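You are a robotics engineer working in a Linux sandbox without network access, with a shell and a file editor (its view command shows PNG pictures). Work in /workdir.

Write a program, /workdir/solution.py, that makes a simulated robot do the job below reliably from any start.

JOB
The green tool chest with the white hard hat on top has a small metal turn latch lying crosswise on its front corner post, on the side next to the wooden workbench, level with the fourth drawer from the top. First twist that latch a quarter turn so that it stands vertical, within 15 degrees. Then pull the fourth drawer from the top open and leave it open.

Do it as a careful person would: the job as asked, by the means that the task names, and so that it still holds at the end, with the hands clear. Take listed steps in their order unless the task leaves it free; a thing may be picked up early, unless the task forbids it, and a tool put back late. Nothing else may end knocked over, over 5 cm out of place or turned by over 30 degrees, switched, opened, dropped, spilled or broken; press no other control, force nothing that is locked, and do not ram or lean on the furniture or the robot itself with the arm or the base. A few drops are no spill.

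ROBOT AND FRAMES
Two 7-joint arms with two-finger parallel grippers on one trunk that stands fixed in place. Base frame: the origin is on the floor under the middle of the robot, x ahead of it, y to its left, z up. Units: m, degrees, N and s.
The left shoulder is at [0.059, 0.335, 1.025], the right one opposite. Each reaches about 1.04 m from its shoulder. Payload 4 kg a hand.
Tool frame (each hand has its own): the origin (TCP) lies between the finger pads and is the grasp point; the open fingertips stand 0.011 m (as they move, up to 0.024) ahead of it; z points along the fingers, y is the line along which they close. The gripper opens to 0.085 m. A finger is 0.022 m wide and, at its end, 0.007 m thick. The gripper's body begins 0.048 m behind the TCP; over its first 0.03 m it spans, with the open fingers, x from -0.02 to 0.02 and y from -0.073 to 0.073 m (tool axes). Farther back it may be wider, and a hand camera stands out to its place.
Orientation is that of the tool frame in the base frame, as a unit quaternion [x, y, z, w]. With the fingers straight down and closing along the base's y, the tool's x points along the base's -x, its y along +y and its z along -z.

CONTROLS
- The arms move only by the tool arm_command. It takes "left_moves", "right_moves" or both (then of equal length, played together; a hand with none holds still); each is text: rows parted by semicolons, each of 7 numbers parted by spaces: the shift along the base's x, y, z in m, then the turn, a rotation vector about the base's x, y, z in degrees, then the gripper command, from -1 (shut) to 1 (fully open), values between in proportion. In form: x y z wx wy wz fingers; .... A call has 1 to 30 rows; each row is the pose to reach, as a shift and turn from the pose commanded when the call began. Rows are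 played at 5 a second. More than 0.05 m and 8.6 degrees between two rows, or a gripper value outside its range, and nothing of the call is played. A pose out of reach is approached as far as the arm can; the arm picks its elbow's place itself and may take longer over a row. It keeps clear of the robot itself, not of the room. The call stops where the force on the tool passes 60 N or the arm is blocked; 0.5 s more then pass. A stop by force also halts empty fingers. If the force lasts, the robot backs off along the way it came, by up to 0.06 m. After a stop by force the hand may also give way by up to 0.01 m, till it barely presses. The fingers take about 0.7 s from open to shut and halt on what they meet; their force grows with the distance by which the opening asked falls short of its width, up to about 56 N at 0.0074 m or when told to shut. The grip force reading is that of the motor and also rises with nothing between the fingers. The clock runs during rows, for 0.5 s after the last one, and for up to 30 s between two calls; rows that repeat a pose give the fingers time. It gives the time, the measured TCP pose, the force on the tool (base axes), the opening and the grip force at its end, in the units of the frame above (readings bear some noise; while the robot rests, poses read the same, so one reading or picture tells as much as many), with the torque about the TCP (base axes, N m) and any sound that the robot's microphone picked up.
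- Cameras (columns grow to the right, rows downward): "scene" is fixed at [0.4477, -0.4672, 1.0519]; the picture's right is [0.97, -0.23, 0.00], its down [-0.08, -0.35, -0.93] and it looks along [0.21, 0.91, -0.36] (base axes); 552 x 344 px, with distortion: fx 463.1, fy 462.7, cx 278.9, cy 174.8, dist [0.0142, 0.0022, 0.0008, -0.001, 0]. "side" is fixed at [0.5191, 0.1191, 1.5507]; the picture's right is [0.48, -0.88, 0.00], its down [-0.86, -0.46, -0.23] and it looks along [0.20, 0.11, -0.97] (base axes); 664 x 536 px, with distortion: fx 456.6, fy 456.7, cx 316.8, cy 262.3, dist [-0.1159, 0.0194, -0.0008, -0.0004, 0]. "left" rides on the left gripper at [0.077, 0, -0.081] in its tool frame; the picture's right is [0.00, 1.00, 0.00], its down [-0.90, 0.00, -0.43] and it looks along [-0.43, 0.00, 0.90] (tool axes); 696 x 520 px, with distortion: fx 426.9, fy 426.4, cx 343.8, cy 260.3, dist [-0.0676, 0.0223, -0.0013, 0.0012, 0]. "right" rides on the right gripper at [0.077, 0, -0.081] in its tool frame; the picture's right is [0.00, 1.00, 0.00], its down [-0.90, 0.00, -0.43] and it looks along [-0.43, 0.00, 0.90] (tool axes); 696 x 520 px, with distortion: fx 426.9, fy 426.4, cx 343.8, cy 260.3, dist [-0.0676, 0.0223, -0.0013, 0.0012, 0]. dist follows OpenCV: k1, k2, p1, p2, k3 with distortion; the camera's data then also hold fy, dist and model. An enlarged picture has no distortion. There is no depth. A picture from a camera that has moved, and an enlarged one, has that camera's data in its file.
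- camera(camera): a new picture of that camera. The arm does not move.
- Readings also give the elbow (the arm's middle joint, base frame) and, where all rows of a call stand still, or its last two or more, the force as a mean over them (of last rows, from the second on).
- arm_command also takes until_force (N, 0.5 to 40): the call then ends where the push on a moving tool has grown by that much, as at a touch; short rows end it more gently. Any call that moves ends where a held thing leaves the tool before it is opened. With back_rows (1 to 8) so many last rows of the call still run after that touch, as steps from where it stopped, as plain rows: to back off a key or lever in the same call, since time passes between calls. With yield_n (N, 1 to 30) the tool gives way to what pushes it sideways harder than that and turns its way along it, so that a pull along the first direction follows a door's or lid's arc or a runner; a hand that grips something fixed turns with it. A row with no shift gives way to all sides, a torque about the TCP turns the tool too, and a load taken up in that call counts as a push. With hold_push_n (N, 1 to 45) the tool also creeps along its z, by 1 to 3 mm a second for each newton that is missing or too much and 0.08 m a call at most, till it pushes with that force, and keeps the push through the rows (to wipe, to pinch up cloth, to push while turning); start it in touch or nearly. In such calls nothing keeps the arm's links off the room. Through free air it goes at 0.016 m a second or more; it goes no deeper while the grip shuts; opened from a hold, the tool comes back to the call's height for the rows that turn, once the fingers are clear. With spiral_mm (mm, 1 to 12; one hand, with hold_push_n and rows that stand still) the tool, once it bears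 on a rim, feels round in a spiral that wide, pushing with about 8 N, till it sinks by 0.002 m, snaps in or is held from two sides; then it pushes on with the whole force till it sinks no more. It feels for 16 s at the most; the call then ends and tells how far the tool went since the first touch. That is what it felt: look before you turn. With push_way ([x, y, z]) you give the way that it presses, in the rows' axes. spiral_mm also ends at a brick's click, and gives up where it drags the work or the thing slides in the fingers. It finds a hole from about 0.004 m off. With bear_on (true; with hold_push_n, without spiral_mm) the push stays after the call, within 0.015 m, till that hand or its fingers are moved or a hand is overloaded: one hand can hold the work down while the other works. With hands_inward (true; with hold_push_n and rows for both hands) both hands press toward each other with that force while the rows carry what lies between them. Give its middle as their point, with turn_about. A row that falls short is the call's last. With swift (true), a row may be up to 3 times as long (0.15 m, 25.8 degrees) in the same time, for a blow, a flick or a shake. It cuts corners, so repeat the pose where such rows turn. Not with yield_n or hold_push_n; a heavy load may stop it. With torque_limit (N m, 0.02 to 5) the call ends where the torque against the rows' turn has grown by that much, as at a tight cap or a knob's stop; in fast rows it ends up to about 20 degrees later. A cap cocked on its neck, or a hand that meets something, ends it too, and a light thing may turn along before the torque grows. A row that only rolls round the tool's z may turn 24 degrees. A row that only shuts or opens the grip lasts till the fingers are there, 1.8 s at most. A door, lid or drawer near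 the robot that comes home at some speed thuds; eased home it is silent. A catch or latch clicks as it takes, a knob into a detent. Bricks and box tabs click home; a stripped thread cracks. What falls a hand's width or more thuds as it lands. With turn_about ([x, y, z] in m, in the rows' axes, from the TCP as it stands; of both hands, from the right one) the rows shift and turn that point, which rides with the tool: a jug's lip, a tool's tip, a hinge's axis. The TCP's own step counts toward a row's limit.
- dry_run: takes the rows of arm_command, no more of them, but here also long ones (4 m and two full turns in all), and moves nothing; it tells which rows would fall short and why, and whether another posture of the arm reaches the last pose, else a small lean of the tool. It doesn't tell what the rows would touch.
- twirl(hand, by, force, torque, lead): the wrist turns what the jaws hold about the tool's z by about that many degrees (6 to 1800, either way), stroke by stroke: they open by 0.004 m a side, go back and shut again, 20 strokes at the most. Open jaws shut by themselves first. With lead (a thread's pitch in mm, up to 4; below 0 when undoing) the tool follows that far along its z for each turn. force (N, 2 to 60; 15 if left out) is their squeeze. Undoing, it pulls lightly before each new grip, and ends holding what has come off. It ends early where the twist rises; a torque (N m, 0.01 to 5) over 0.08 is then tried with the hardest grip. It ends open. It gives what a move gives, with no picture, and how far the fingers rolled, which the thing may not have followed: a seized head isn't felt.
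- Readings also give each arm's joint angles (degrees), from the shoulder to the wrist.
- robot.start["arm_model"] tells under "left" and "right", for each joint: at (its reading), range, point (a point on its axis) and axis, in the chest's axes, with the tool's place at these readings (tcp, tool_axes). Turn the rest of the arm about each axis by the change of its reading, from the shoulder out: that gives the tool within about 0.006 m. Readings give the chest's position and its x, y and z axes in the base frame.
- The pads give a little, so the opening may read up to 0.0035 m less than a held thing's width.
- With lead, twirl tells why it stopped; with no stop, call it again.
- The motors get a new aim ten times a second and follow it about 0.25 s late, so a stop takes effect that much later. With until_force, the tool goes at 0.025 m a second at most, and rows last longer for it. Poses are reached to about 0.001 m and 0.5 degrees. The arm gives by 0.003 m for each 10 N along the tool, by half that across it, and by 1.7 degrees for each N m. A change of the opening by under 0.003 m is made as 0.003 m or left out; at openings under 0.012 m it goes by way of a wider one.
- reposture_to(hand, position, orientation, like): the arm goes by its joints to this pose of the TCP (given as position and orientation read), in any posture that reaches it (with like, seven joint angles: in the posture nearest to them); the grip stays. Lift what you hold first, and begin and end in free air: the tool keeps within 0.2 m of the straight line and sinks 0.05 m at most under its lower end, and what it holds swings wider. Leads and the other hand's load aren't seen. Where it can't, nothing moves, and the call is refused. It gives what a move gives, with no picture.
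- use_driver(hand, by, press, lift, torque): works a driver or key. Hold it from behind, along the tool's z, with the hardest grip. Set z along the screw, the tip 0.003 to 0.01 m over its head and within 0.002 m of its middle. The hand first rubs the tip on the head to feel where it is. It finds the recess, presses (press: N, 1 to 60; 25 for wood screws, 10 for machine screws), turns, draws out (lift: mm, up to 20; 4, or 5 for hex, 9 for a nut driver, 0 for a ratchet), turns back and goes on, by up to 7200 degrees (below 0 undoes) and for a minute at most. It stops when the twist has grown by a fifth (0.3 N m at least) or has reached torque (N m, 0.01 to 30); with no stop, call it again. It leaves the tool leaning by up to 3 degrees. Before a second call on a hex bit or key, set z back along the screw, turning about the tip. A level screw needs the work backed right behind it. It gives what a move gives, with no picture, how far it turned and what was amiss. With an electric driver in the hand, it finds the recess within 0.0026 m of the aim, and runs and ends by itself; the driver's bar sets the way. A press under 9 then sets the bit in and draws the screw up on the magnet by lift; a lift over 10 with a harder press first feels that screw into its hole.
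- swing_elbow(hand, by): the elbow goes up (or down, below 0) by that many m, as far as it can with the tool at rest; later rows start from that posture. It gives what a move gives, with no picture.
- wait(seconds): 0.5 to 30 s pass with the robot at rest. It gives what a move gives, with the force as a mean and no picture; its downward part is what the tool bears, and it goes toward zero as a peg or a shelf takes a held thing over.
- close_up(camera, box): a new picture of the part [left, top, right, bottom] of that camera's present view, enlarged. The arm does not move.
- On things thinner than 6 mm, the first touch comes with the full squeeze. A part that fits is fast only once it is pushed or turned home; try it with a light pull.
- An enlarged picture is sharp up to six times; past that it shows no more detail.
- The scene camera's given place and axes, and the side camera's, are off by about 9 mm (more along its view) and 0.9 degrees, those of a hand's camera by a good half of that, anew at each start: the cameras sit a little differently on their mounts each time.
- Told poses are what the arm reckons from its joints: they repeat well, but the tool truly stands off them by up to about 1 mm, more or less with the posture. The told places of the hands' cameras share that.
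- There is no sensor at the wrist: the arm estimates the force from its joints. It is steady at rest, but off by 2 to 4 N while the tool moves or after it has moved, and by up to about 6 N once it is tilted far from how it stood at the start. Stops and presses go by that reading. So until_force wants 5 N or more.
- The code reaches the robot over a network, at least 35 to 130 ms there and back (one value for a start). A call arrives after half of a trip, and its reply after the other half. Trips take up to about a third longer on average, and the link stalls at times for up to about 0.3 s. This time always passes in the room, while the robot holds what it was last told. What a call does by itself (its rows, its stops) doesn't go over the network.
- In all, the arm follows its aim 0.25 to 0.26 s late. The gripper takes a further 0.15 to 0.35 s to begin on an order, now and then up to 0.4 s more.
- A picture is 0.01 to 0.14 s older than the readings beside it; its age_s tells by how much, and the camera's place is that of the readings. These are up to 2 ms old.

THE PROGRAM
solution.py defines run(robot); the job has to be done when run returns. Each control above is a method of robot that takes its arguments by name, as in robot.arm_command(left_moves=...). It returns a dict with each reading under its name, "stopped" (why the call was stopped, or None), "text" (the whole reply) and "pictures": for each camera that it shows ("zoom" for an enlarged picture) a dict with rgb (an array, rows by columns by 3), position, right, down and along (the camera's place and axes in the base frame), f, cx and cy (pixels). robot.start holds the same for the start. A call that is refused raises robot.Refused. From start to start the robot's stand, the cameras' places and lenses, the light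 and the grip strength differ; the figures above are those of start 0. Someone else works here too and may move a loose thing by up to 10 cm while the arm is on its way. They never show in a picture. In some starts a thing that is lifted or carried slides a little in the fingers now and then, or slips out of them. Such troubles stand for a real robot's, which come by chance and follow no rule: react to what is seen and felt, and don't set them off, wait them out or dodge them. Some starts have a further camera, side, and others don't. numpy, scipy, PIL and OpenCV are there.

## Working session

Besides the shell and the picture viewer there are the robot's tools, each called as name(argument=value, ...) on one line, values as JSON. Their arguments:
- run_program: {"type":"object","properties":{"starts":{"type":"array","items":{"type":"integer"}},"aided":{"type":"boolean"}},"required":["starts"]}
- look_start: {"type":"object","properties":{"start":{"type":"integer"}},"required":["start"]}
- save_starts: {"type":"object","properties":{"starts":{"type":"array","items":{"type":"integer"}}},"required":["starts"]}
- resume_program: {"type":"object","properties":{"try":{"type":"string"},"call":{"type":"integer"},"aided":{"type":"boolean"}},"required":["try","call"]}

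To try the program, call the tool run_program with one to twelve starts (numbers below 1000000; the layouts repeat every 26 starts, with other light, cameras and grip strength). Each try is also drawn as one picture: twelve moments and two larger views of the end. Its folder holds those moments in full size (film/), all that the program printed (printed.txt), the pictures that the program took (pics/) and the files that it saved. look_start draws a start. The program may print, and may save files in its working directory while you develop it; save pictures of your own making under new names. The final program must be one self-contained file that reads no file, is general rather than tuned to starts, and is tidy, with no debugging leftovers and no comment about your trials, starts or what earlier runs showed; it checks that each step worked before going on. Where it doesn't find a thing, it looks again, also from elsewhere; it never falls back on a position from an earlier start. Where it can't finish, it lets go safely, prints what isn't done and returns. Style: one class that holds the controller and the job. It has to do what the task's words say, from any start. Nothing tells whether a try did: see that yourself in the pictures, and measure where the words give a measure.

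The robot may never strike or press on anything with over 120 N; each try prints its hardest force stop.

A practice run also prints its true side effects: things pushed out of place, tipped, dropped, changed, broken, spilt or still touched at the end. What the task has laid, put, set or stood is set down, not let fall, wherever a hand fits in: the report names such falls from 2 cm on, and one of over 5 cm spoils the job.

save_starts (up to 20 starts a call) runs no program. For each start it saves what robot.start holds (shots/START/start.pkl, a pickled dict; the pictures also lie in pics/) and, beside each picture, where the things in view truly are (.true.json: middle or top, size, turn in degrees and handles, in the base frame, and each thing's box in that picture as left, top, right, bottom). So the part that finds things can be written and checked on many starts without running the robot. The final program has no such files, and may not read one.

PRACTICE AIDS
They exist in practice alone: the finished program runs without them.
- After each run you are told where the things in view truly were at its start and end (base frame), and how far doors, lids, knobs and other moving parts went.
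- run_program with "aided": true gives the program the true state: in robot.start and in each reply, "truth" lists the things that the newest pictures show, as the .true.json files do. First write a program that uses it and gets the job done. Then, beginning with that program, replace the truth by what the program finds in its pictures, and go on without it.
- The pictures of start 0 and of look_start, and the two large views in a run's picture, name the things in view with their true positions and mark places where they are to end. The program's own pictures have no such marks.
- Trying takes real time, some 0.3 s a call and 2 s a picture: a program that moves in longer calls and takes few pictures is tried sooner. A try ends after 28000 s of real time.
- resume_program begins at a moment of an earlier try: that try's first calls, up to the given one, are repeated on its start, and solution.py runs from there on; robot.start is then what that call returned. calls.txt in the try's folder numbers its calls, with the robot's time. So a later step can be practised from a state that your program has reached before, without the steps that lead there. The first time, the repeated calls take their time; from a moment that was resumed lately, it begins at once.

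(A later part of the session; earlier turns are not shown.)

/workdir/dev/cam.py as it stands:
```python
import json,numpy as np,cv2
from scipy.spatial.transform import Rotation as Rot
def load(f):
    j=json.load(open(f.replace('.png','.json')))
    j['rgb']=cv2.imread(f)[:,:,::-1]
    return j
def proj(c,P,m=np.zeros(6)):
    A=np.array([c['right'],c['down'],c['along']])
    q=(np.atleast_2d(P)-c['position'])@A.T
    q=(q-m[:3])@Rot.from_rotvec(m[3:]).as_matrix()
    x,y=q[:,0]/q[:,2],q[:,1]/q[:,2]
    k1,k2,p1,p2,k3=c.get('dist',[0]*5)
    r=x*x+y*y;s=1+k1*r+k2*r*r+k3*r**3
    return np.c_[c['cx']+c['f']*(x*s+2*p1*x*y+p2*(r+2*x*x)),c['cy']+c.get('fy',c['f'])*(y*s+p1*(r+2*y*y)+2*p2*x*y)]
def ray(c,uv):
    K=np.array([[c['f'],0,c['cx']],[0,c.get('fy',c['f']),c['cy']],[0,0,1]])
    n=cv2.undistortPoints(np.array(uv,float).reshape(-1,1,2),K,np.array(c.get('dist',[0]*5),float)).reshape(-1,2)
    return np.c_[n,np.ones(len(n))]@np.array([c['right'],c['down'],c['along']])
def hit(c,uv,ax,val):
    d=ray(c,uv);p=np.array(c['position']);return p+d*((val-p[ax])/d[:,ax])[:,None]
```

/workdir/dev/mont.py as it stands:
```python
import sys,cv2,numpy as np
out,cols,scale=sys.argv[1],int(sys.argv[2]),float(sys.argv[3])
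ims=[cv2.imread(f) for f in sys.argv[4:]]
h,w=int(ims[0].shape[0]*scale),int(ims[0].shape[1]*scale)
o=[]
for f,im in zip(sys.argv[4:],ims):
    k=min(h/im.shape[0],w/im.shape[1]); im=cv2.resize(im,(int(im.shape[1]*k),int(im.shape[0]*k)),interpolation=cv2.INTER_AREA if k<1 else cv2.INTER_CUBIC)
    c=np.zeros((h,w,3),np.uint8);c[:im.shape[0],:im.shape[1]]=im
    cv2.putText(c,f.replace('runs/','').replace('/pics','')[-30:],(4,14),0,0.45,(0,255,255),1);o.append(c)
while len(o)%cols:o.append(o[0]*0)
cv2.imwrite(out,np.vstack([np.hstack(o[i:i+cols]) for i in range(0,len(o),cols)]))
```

```bash
cd /workdir; for s in 0 2; do head -22 runs/006_start$s/printed.txt | cut -c1-420; echo; done; P=runs/005_start5/pics; ls $P | grep png | tr '\n' ' '
```

```text
go t 3.8 p [0.32, -0.3598, 1.05] q [49.3, -10.9, 47.4, 112.4, 8.1, 75.1, 175.5] el [0.017, -0.392, 1.4391] F [0.4, -0.6, -0.6] T [-0.06, 0.23, -0.14] w 0.0852 0.0 stop None pics []
go t 6.0 p [0.6152, 0.3385, 0.9146] q [10.9, 40.3, 21.8, 74.5, -14.8, 68.0, -168.1] el [0.33, 0.284, 1.344] F [-1.2, 2.6, -1.9] T [-0.53, -0.18, 0.08] w 0.0852 0.2 stop None pics []
{'stopped': None, 'text': 'every row is in reach', 'every row is in reach': '', 'truth': [{'name': 'turn bolt of the tool chest', 'centre': [0.884, 0.495, 0.585], 'handles': [[0.877, 0.497, 0.585]], 'moves': 'turns', 'axis': [1.0, 0.0, 0.0], 'pivot': [0.895, 0.509, 0.585], 'now': 0.0, 'shut_open': [0.0, 90.0]}, {'name': 'fourth tool chest drawer', 'centre': [1.026, 0.18, 0.592], 'handles': [[0.863, 0.18, 0.632]], 'mo
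left hand would fall short: row 1 (row 1: joint 7 at its end (1 is at the shoulder); short by 0.757 m and 25.0 degrees; no clear posture reaches the last pose from here)
want [ 18.4  42.5  36.9  75.2 -25.5  70.5 109.6] 2.419167133020225e-11 [0.335 0.246 1.332]
  path [[-0.28, -0.17, 0.33], [-0.28, -0.17, 0.33], [-0.28, -0.17, 0.33]]
rep t 21.0 p [0.6151, 0.3393, 0.9154] q [18.0, 42.5, 36.3, 74.9, -25.1, 70.6, 109.1] el [0.3349, 0.2479, 1.332] F [0.0, 0.9, -1.0] T [-0.19, -0.07, 0.02] w 0.0852 0.0 stop None pics []
[]
  err [0.0001 0.0003 0.0004] [0.   0.16 0.16] fk [0.0003 0.0001 0.0001]
want [ 13.1  52.1  24.9 124.3  23.  -43.2  60.6] 3.4416611092706064e-11 [0.386 0.26  1.281]
  path [[-0.26, -0.08, 0.26], [-0.24, -0.03, 0.23], [-0.24, -0.06, 0.2]]
rep t 27.5 p [0.6355, 0.359, 0.7653] q [12.9, 52.2, 24.5, 124.3, 22.4, -43.3, 61.1] el [0.3871, 0.261, 1.281] F [-1.1, 3.6, -0.2] T [-0.4, -0.08, -0.45] w 0.0852 0.1 stop None pics []
[]
  err [0.0005 0.     0.0003] [-0.09 -0.26  0.22] fk [-0.0002  0.0002 -0.0005]
want [   5.5  106.2   24.9   87.9  -12.  -100.1   63.5] 4.778913012840439e-11 [0.462 0.297 0.905]
  path [[-0.19, -0.13, 0.14], [-0.15, -0.11, 0.11], [-0.15, -0.09, 0.07]]
rep t 31.5 p [0.7149, 0.4295, 0.6243] q [5.9, 106.4, 25.3, 87.9, -12.3, -99.9, 62.8] el [0.4609, 0.295, 0.9039] F [-2.4, 2.1, 1.3] T [-0.11, 0.32, -0.38] w 0.0852 0.1 stop None pics []
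[]
  err [-0.0001  0.0005 -0.0007] [-0.11  0.11  0.  ] fk [-0.0005 -0.0008 -0.0008]
want [ -1.3 112.9  34.1  64.3 -11.6 -84.3 -30.7] 5.914611137906769e-11 [0.446 0.345 0.858]
  path [[-0.16, -0.06, 0.03], [-0.14, -0.04, 0.02], [-0.13, -0.02, 0.01]]
rep t 37.1 p [0.7845, 0.4987, 0.5852] q [-0.9, 113.0, 34.5, 64.4, -12.1, -84.4, -30.7] el [0.4459, 0.343, 0.857] F [-2.5, 4.9, -0.7] T [-0.19, -0.03, -0.81] w 0.0852 0.2 stop None pics []

go t 3.9 p [0.294, -0.3344, 1.0503] q [-15.7, -9.7, -11.7, 114.1, -2.0, 75.1, -175.4] el [-0.011, -0.3158, 1.439] F [-0.3, 0.3, 0.4] T [0.0, 0.13, -0.17] w 0.0853 0.1 stop None pics []
go t 5.2 p [0.3917, -0.1243, 0.9144] q [50.4, 40.8, -6.4, 72.0, 4.6, 67.6, 123.0] el [0.2388, 0.122, 1.3437] F [-1.9, 0.4, 0.7] T [-0.31, -0.29, 0.23] w 0.0853 0.1 stop None pics []
{'stopped': None, 'text': 'every row is in reach', 'every row is in reach': '', 'truth': [{'name': 'turn bolt of the tool chest', 'centre': [0.693, -0.204, 0.585], 'handles': [[0.689, -0.198, 0.585]], 'moves': 'turns', 'axis': [0.71, -0.71, 0.0], 'pivot': [0.71, -0.202, 0.585], 'now': 0.0, 'shut_open': [0.0, 90.0]}, {'name': 'fourth tool chest drawer', 'centre': [0.57, -0.528, 0.592], 'handles': [[0.455, -0.412, 0.63
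left hand would fall short: row 1 (row 1: joint 4 at its end (1 is at the shoulder); short by 0.681 m and 23.0 degrees; no clear posture reaches the last pose from here)
want [ 80.   48.2  54.1  73.6 -38.4  76.6 108. ] 2.8494776651970454e-11 [0.123 0.019 1.301]
  path [[-0.3, -0.16, 0.31], [-0.3, -0.16, 0.3], [-0.29, -0.16, 0.31]]
rep t 8.9 p [0.3919, -0.1245, 0.9148] q [80.5, 48.6, 55.2, 73.7, -39.2, 76.9, 108.3] el [0.121, 0.0169, 1.2989] F [0.1, -0.5, -1.0] T [0.12, 0.08, 0.08] w 0.0853 0.0 stop None pics []
[]
  err [ 0.0001 -0.0003 -0.0002] [ 0.04 -0.11  0.18] fk [0.0001 0.0001 0.0001]
want [ 73.7  52.4  25.5 123.2   9.3 -37.   59.8] 6.535562935785286e-12 [0.16  0.01  1.279]
  path [[-0.26, -0.08, 0.26], [-0.24, -0.03, 0.22], [-0.23, -0.06, 0.2]]
rep t 15.4 p [0.4201, -0.1236, 0.7645] q [73.3, 52.4, 25.0, 123.4, 8.9, -37.4, 60.4] el [0.162, 0.0111, 1.2792] F [-0.4, 0.2, 0.5] T [-0.01, 0.23, 0.06] w 0.0853 0.0 stop None pics []
[]
  err [ 0.      0.0006 -0.0005] [-0.19 -0.01  0.02] fk [-0.0003  0.0001 -0.0001]
want [ 63.9 105.6  21.6  89.8 -23.4 -96.5  64.5] 1.0058100279012756e-10 [ 0.243 -0.031  0.909]
  path [[-0.19, -0.14, 0.14], [-0.16, -0.13, 0.11], [-0.15, -0.11, 0.07]]
rep t 19.2 p [0.5265, -0.1306, 0.6245] q [64.1, 105.8, 22.0, 89.8, -23.6, -96.4, 63.9] el [0.242, -0.031, 0.9079] F [-1.2, -0.6, 0.4] T [-0.28, 0.28, 0.22] w 0.0853 0.0 stop None pics []
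[]
  err [ 0.0003  0.0007 -0.0005] [ 0.01  0.18 -0.1 ] fk [-0.0002  0.0002 -0.0006]
want [ 57.5 112.8  33.1  69.6 -23.  -82.7 -30. ] 1.3054192633155625e-10 [0.273 0.008 0.859]
  path [[-0.16, -0.06, 0.03], [-0.14, -0.04, 0.02], [-0.13, -0.02, 0.01]]
rep t 24.8 p [0.6251, -0.1311, 0.5845] q [56.2, 112.2, 31.1, 69.5, -21.1, -83.3, -28.5] el [0.281, 0.0109, 0.8628] F [-3.3, 1.6, -0.1] T [-0.22, 0.45, 0.22] w 0.0853 0.1 stop None pics []

000_left.png 000_right.png 000_scene.png 000_side.png 006_left.png 008_left.png 011_left.png 013_left.png 016_left.png 018_left.png 020_left.png 024_left.png 027_left.png 031_left.png 034_left.png 037_left.png 039_left.png 042_left.png 047_left.png 050_left.png 053_left.png 055_left.png 057_left.png 060_left.png 
```

```bash
cd /workdir; P=runs/005_start5/pics; python3 dev/mont.py v1.png 4 0.72 $(for k in 006 008 016 018 034 037 039 042 053 055 057 060; do echo $P/${k}_left.png; done)
```

```text
(no output)
```

View /workdir/v1.png

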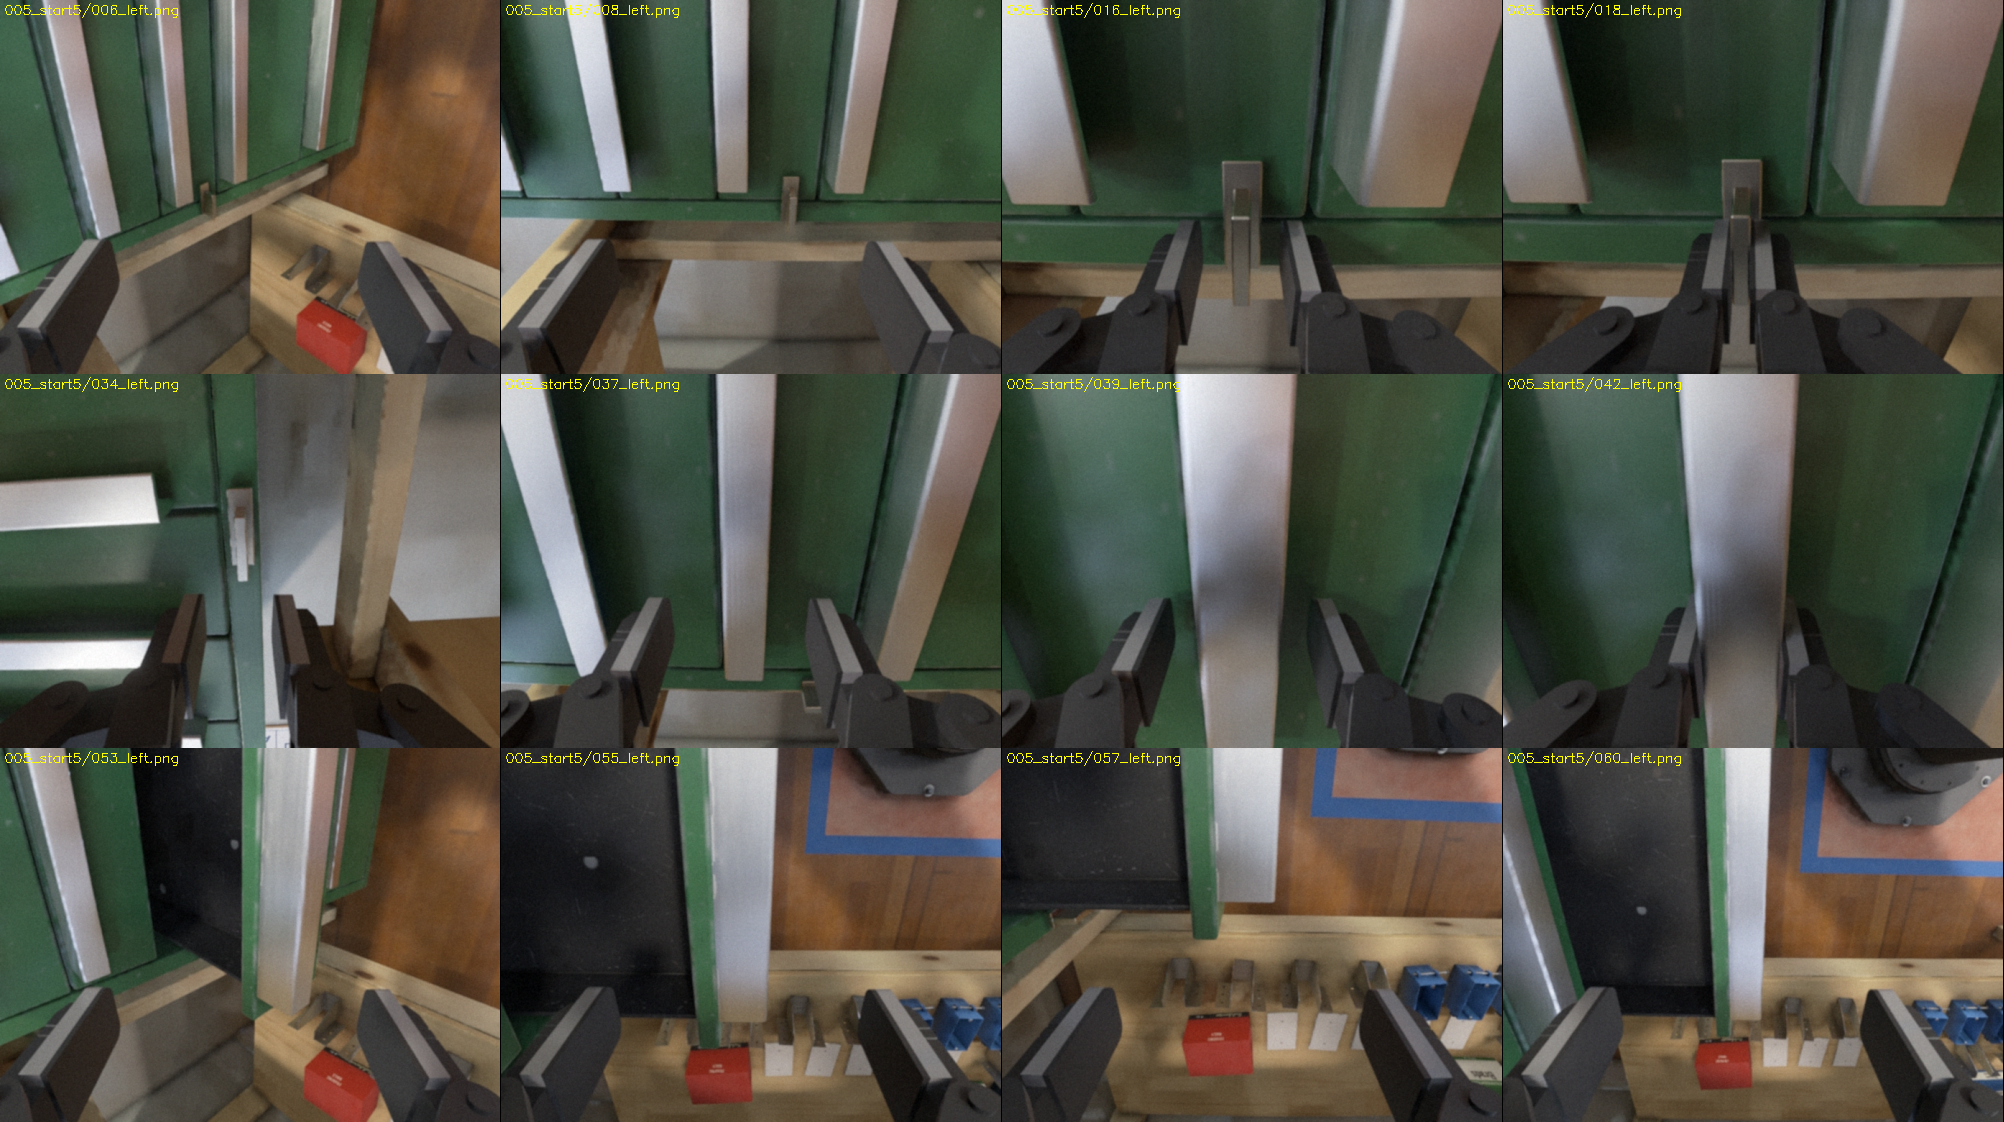

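```bash
cd /workdir; cat > dev/tri2.py <<'E'
import sys;sys.path.insert(0,'dev')
from cam import *
np.set_printoptions(precision=4,suppress=True)
m=np.r_[0,-0.0063,-0.002,np.radians([-0.44,-0.07,0.26])]
def fix(c):
    A=np.array([c['right'],c['down'],c['along']]);c=dict(c)
    c['position']=np.array(c['position'])+m[:3]@A
    A=Rot.from_rotvec(m[3:]).as_matrix().T@A
    c['right'],c['down'],c['along']=A;return c
P='runs/004_start0/pics/'
c=fix(load(P+'003_left.png'))
print('h6',hit(c,[(164,69),(178,69),(224,410),(233,431)],0,0.863))
print('h5',hit(c,[(314.5,69),(334,69),(329,479)],0,0.863))
print('h2',hit(c,[(656,78),(683,78)],0,0.863))
print('corner',hit(c,[(79,32),(300,13),(152,335),(445,520),(197,413)],0,0.899))
c=fix(load('shots/0/pics/000_left.png'))
print('corner',hit(c,[(91,365),(386,367)],0,0.899))
E
python3 dev/tri2.py; python3 - <<'E'
import pickle,numpy as np,cv2
ims=[]
for i in [0,3,6,11,13,14,17,21]:
    s=pickle.load(open(f'/workdir/shots/{i}/start.pkl','rb'))
    row=[]
    for cam in ['left','right','scene','side']:
        f=cv2.GaussianBlur(s['pictures'][cam]['rgb'].astype(np.float32),(0,0),1)+8
        g=np.log(f[...,1]/np.maximum(f[...,0],f[...,2]))
        g2=np.log(f[...,1]/f[...,0])
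        im=s['pictures'][cam]['rgb'][:,:,::-1].copy()//2
        im[(g2>0.2)&(g>0.08)]=(0,255,0)
        im[(g2>0.2)&(g>0.0)&(g<=0.08)]=(255,255,0)
        row.append(cv2.resize(im,(250,190),interpolation=cv2.INTER_AREA))
    ims.append(np.hstack(row))
cv2.imwrite('/workdir/v1.png',np.vstack([np.hstack(ims[k:k+2]) for k in range(0,8,2)]))
E
```

```text
h6 [[ 0.863   0.4696  0.326 ]
 [ 0.863   0.4694  0.3489]
 [ 0.863  -0.0714  0.3249]
 [ 0.863  -0.1171  0.3371]]
h5 [[ 0.863   0.4692  0.5307]
 [ 0.863   0.4693  0.552 ]
 [ 0.863  -0.1282  0.5306]]
h2 [[0.863  0.4686 0.8105]
 [0.863  0.4692 0.8266]]
corner [[ 0.899   0.5177  0.1277]
 [ 0.899   0.5211  0.4945]
 [ 0.899  -0.0008  0.1269]
 [ 0.899  -0.1607  0.7133]
 [ 0.899  -0.1695  0.2051]]
corner [[ 0.899  -0.1724  0.1188]
 [ 0.899   0.5182  0.124 ]]
```

View /workdir/v1.png

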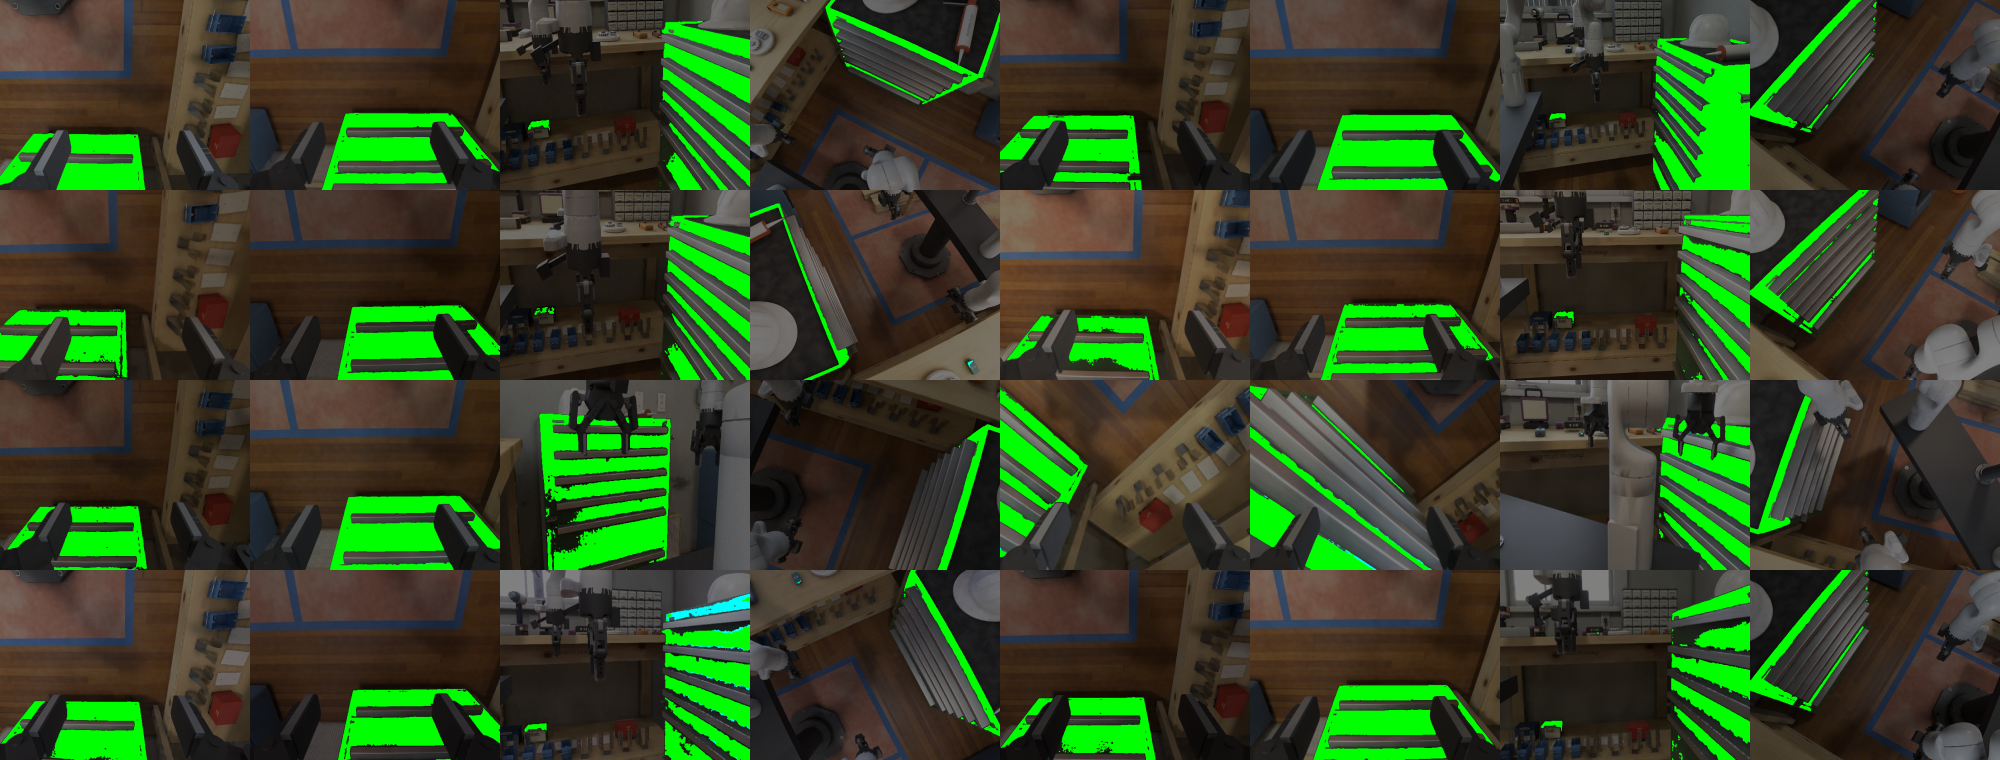

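```bash
cd /workdir; cat > dev/coarse.py <<'E'
import numpy as np,cv2,pickle,json,glob,time,sys
WIDTH=0.68;BODY_Z=(0.125,0.96);PULL_Z=np.array([0.9035,0.810,0.717,0.6235,0.530,0.325]);PULL_H=0.025;PULL_D=0.036
def view(p):
    rgb=cv2.GaussianBlur(p['rgb'].astype(np.float32),(0,0),1)+8
    r,g,b=np.moveaxis(np.log(rgb),2,0)
    green=(g-r>0.14)&(g-b>0.04)
    K=np.array([[p['f'],0,p['cx']],[0,p.get('fy',p['f']),p['cy']],[0,0,1]])
    return dict(green=green,K=K,dist=np.array(p.get('dist',np.zeros(5)),float),pos=np.array(p['position']),axes=np.array([p['right'],p['down'],p['along']]).T)
def rays(v,step):
    h,w=v['green'].shape
    rng=np.random.default_rng(0);n=h*w//step**2
    u=rng.integers(0,w,n);r=rng.integers(0,h,n)
    xy=cv2.undistortPoints(np.c_[u,r].astype(float)[:,None],v['K'],v['dist'])[:,0]
    return np.tile(v['pos'],(n,1)),np.c_[xy,np.ones(n)]@v['axes'].T,v['green'][r,u]
def search(R,yaws,depths,cell):
    o,d,g=R
    w=np.where(g,1.0,-0.6);wp=np.where(g,-0.3,0.1)
    best=(-np.inf,)
    nb=int(4/cell);span=int(round(WIDTH/cell))
    for yaw in yaws:
        n=np.array([np.cos(yaw),np.sin(yaw),0]);l=np.array([-n[1],n[0],0])
        k=d@n>0.02
        dx=d[k]@n;ox=o[k]@n;oy=o[k]@l;oz=o[k,2];sy=d[k]@l/dx;sz=d[k,2]/dx
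        for x in depths:
            t=x-ox;z=oz+t*sz
            m=(t>0.05)&(z>BODY_Z[0])&(z<BODY_Z[1]+0.1)
            z=z[m];y=oy[m]+t[m]*sy[m];z2=z-PULL_D*sz[m]
            lo=np.minimum(z,z2)[:,None];hi=np.maximum(z-0,z2)[:,None]
            pull=((z2[:,None]>PULL_Z)&(lo<PULL_Z+PULL_H)).any(1)
            val=np.where(pull,wp[k][m],np.where(z<BODY_Z[1],w[k][m],0))
            c=np.cumsum(np.bincount(np.clip(((y+2)/cell).astype(int),0,nb-1),val,nb))
            s=c[span:-1]-c[:-span-1];i=s.argmax()
            if s[i]>best[0]:best=(s[i],yaw,x,(i+span+1)*cell-2)
    return best
if __name__=='__main__':
  for cams in (['left','right','scene','side'],['left','right','scene'],['left','right'],['left']):
    E=[];t0=time.time()
    for i in range(26):
        s=pickle.load(open(f'shots/{i}/start.pkl','rb'))
        b=[t for f in glob.glob(f'shots/{i}/pics/*.true.json') for t in json.load(open(f))['things'] if t['name'].startswith('turn bolt')][0]
        yaw=np.arctan2(b['axis'][1],b['axis'][0]);n=np.array([np.cos(yaw),np.sin(yaw),0]);l=np.array([-n[1],n[0],0])
        true=np.array(b['pivot'])+0.004*n+0.011*l
        V=[view(s['pictures'][c]) for c in cams]
        R=[np.concatenate(a) for a in zip(*[rays(v,14) for v in V])]
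        sc,a,x,y=search(R,np.radians(np.arange(-121,122,3)),np.arange(0.3,1.4,0.02),0.01)
        R=[np.concatenate(a) for a in zip(*[rays(v,6) for v in V])]
        sc,a,x,y=search(R,a+np.radians(np.arange(-4,4.1,0.5)),x+np.arange(-0.05,0.05,0.004),0.002)
        c=np.array([x*np.cos(a)-y*np.sin(a),x*np.sin(a)+y*np.cos(a),0.585])
        E.append([(c-true)@n*1000,(c-true)@l*1000,np.degrees(a-yaw),sc/R[2].sum(),sc])
    np.set_printoptions(precision=2,suppress=True,linewidth=200)
    print(cams,(time.time()-t0)/26);print(np.array(E).T.round(2))
E
python3 dev/coarse.py
```

```text
['left', 'right', 'scene', 'side'] 1.4674428609701304
[[ -13.5    -1.     -6.88   -5.5    -1.      1.67    4.29   -5.48   -5.96    3.59   -9.76    2.51   -6.21   -9.52   -6.03    3.     -1.73   -5.47   -1.82   -9.9    -6.07    3.      4.57   -2.88
    -3.61   -6.88]
 [  -0.25    0.     -0.21   -0.18   -2.     -5.3     4.32   -2.18  -14.59    2.14  -10.4    -2.11  -14.      1.78   -6.59    8.    -40.55   -4.18  -30.55   -2.4   -87.29   -4.    -30.55  -10.21
     2.17  -20.21]
 [   0.5     0.      0.      0.5     0.     -1.5    -1.      0.5     0.5    -0.5     1.      0.5    -1.      0.5     0.5     0.      0.5     0.5     0.5     1.      1.5     0.     -2.      0.
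    -0.5     0.  ]
 [   0.74    0.71    0.86    0.56    0.74    0.6     0.68    0.6     0.73    0.65    0.68    0.57    0.79    0.7     0.77    0.74    0.77    0.76    0.75    0.74    0.76    0.69    0.52    0.84
     0.66    0.72]
 [2593.5  2722.5  2490.7  2188.7  2374.8  2193.9  2149.6  2053.5  1825.4  2368.1  2060.1  1852.6  2277.6  2770.2  2425.4  2672.9  2280.6  2475.6  1963.9  2401.4  2284.6  2508.8  1395.9  2508.8
  2150.1  1970.2 ]]
['left', 'right', 'scene'] 1.0691291919121375
[[ -13.     -5.     -6.88  -13.9    -5.45   -5.78   -0.41   -5.48   -9.05    4.29  -14.23   -9.54   -6.21  -13.93   -6.03    3.     -1.56   -5.47  -14.09  -18.44   -6.07   -5.52    4.57   -2.88
    -3.61  -12.74]
 [  -4.      0.     -0.21   -2.47   -6.18   -8.87    2.18   -2.18  -10.99    4.32  -10.81    3.78  -14.     -0.47   -6.59    8.    -60.55   -4.18  -37.85   -4.96  -87.29    1.82  -30.55  -14.21
     2.17  -29.06]
 [   0.      0.      0.      1.      0.5    -0.5    -0.5     0.5     1.     -1.      2.      0.5    -1.      1.      0.5     0.      0.5     0.5     2.      2.      1.5     0.5    -2.      0.
    -0.5     1.  ]
 [   0.78    0.74    0.9     0.61    0.78    0.63    0.71    0.61    0.76    0.66    0.68    0.62    0.8     0.72    0.78    0.76    0.81    0.76    0.81    0.78    0.8     0.72    0.55    0.88
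     0.65    0.78]
 [2368.   2154.9  2462.9  2116.9  2297.2  2143.4  2110.3  1954.4  1752.8  1931.9  1945.6  1689.3  2072.2  2608.5  2201.6  2468.4  2052.   2235.5  1799.8  2320.6  2201.   2281.   1292.4  2400.2
  1937.2  1899.  ]]
['left', 'right'] 0.8610246089788584
[[  -9.     -5.     -6.88  -13.9    -5.     -5.81   -1.54   -5.48   -8.15    4.29  -14.53   -9.     -6.21  -13.55   -2.05    4.36   -1.56  -10.14   -1.7    -9.9    -6.07   -1.52    5.67   -2.88
    -3.94  -13.26]
 [   0.      0.     -0.21   -2.47   -6.    -12.87    3.85   -2.18  -62.98    4.32   -9.01    6.    -14.      5.75   -4.55    8.31  -60.55   -6.56  -44.55   -2.4   -87.29    1.85   -5.4   -10.21
   -35.83    0.94]
 [   0.      0.      0.      1.      0.     -0.5     0.5     0.5     1.     -1.      3.      0.     -1.      0.5     0.5    -1.      0.5     1.5     0.5     1.      1.5     0.5    -1.5     0.
    -0.5     1.  ]
 [   0.77    0.76    0.94    0.75    0.78    0.73    0.77    0.78    0.83    0.74    0.69    0.74    0.8     0.74    0.87    0.78    0.86    0.72    0.88    0.74    0.8     0.77    0.58    0.9
     0.9     0.89]
 [1685.6  1565.2  2047.8  1811.3  1793.3  1562.   1755.2  1703.   1010.   1730.   1622.5  1553.   1707.1  1691.3  1836.9  1942.4  1823.1  1561.7  1703.   1714.7  1703.8  1817.6  1076.   2012.8
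  1643.8  1519.2 ]]
['left'] 0.5169940269910372
[[  -9.48 -444.96    1.12  -21.47   -4.44   -1.79    2.46   -5.    -11.87    2.51   -9.41  -13.     -5.38  -18.11   -6.03    3.    -10.88   -8.39  -18.09  -13.     -7.73   -5.55    3.51    0.29
    -2.16  -14.88]
 [  -2.22  394.      3.79   -4.32   -1.79  -10.91    3.89   -2.    -79.05   -2.11  -10.22   10.    -35.71    9.45   -6.59    8.    -64.21    4.25  -37.99   10.    -86.98    5.82   -7.12   -9.86
  -105.46  -34.21]
 [   0.5     0.5     0.      0.5    -0.5    -0.5     0.5     0.      1.      0.5     0.5     0.     -0.      1.      0.5     0.      0.     -0.5     2.      0.      1.      0.5     1.     -0.5
    -1.     -0.  ]
 [   0.72    0.6     0.88    0.75    0.79    0.77    0.75    0.76    0.63    0.77    0.74    0.69    0.83    0.67    0.87    0.84    0.86    0.7     0.88    0.7     0.81    0.75    0.75    0.83
     0.78    0.91]
 [ 685.    483.3  1052.7   723.6   781.    937.7   706.3   760.4   374.6   812.6   746.5   616.6   919.5   573.    891.8   984.8   860.5   675.1   826.6   693.2   787.2   730.3   858.7   932.5
   838.7   797.7 ]]
```

```bash
cd /workdir; python3 - <<'E'
s=open('dev/coarse.py').read()
s=s.replace("green=(g-r>0.14)&(g-b>0.04)","green=np.clip(np.minimum(g-r,2*(g-b)+0.05)/0.3,-1,1)")
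s=s.replace("w=np.where(g,1.0,-0.6);wp=np.where(g,-0.3,0.1)","w=g-0.1;wp=0.3-0.7*np.abs(g)")
s=s.replace("sc/R[2].sum()","sc/(R[2]>0.5).sum()")
open('dev/coarse.py','w').write(s)
E
python3 dev/coarse.py
```

```text
['left', 'right', 'scene', 'side'] 1.577632528084975
[[  -9.     -1.     -6.88   -5.5    -1.     -5.72   -5.5    -5.48   -9.19    3.59  -10.14    2.48   -9.65   -9.52   -2.08    3.66   -4.53   -5.5    -2.1    -9.9    -8.27    3.      1.96   -2.88
    -3.64   -6.88]
 [   0.      0.      3.79   -0.18   -6.     -2.87   -0.18   -2.18   -2.99    2.14   -6.56    1.89    5.16    1.78   -0.55   10.14  -40.91   -0.18    1.45   -2.4    -3.32   -2.     -4.14    3.79
    -1.83  -20.21]
 [   0.      0.      0.      0.5     0.     -0.5     0.5     0.5     1.     -0.5     1.5     0.5    -0.5     0.5     0.5    -0.5     1.      0.5     0.5     1.      1.5     0.     -1.      0.
    -0.5     0.  ]
 [   0.78    0.76    0.9     0.63    0.71    0.69    0.67    0.62    0.59    0.72    0.69    0.56    1.03    0.77    1.01    0.75    0.86    0.75    0.91    0.81    0.92    0.7     0.51    1.
     0.75    1.01]
 [2719.21 2888.89 2577.7  2446.61 2255.53 2448.12 2094.92 2071.51 1413.1  2568.05 2085.29 1805.73 2901.56 2988.47 3111.15 2681.58 2482.1  2404.59 2307.59 2605.09 2703.38 2522.95 1336.   2899.83
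  2418.05 2743.28]]
['left', 'right', 'scene'] 1.164933598958529
[[  -8.43   -5.     -6.88  -13.9    -1.     -5.72   -5.     -9.86   -9.19    5.04  -10.37   -9.52   -5.9    -9.     -2.1     3.66   -4.84   -9.93  -12.32   -9.9    -8.27   -5.48    2.03   -2.88
    -3.61  -12.88]
 [   0.25    0.      3.79   -2.47   -6.     -2.87    2.     -4.4    -2.99    4.51   -6.67    1.78    4.      4.      1.45   10.14  -22.92   -0.4    -1.42   -2.4    -3.32   -2.18   -0.14    9.79
     2.17  -21.06]
 [  -0.5     0.      0.      1.      0.     -0.5     0.      1.      1.     -1.5     2.      0.5    -1.      0.      0.5    -0.5     1.      1.      1.5     1.      1.5     0.5    -1.      0.
    -0.5     1.  ]
 [   0.8     0.8     0.92    0.64    0.72    0.71    0.69    0.6     0.59    0.7     0.69    0.59    0.99    0.75    1.01    0.77    0.9     0.72    0.88    0.83    0.95    0.69    0.5     1.04
     0.71    1.02]
 [2402.38 2292.89 2487.9  2202.01 2115.01 2306.4  2038.99 1907.73 1319.49 2028.23 1926.26 1573.34 2519.98 2699.25 2786.12 2485.64 2261.05 2075.06 1902.47 2459.1  2550.36 2156.71 1160.35 2745.01
  2061.74 2454.83]]
['left', 'right'] 0.8793498552762545
[[  -9.     -5.     -6.88  -13.9    -5.     -9.38   -1.54   -5.48   -7.76    4.29  -14.53   -9.     -5.65  -13.52   -2.1     4.39   -2.01   -9.93  -15.28   -9.9    -8.27   -1.5     2.07   -2.88
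    -3.8   -12.88]
 [   0.      0.      3.79   -2.47   -6.     -9.71    3.85   -2.18  -84.98    4.32   -9.01    4.      5.13    1.75    1.45   10.31   -8.55   -0.4    -3.87   -2.4    -3.32   -0.15    1.86    9.79
   -19.83  -21.06]
 [   0.      0.      0.      1.      0.      0.      0.5     0.5     1.     -1.      3.      0.     -0.5     0.5     0.5    -1.      0.5     1.      2.      1.      1.5     0.5    -1.      0.
    -0.5     1.  ]
 [   0.79    0.81    0.95    0.79    0.68    0.83    0.71    0.77    0.55    0.75    0.67    0.62    1.      0.82    1.12    0.78    0.91    0.69    0.91    0.79    0.96    0.72    0.48    1.06
     1.      1.13]
 [1722.61 1660.04 2044.1  1900.11 1552.93 1728.34 1605.6  1676.33  632.15 1752.7  1548.27 1279.52 2107.35 1845.33 2324.64 1936.56 1910.33 1472.2  1710.81 1833.56 1999.4  1689.96  873.47 2314.87
  1784.9  1888.96]]
['left'] 0.5096622155262873
[[  -9.48   -9.      1.12  -21.9    -5.      1.57   -1.55   -5.     -7.19    2.51  -13.76  -13.     -1.69  -17.93   -6.06    3.    -10.88   -8.44  -16.63  -13.     -6.88   -5.54    3.03    3.86
    -3.8   -14.88]
 [  -2.22    2.      3.79   -2.61    4.     -9.3     5.85    0.    -84.91   -2.11  -10.47   10.      1.09   -0.54   -2.59   10.   -102.21   -1.75  -35.12    6.     -2.21    3.82   -6.43   10.46
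   -19.83    3.79]
 [   0.5     0.      0.      1.      0.     -1.5     0.5     0.     -1.5     0.5     1.      0.     -0.5     1.      0.5     0.      0.     -0.5     1.      0.      0.      0.5     0.5    -1.
    -0.5    -0.  ]
 [   0.75    0.78    0.79    0.83    0.64    0.71    0.65    0.76    0.53    0.78    0.77    0.57    0.81    0.81    0.87    0.85    0.72    0.69    0.78    0.79    0.79    0.68    0.65    0.77
     0.69    0.82]
 [ 710.63  624.66  934.39  797.17  632.57  858.    611.33  761.16  298.99  813.27  772.12  502.07  884.69  692.91  883.53  994.61  714.01  654.81  718.    779.29  753.7   653.87  728.42  851.02
   727.25  697.22]]
```

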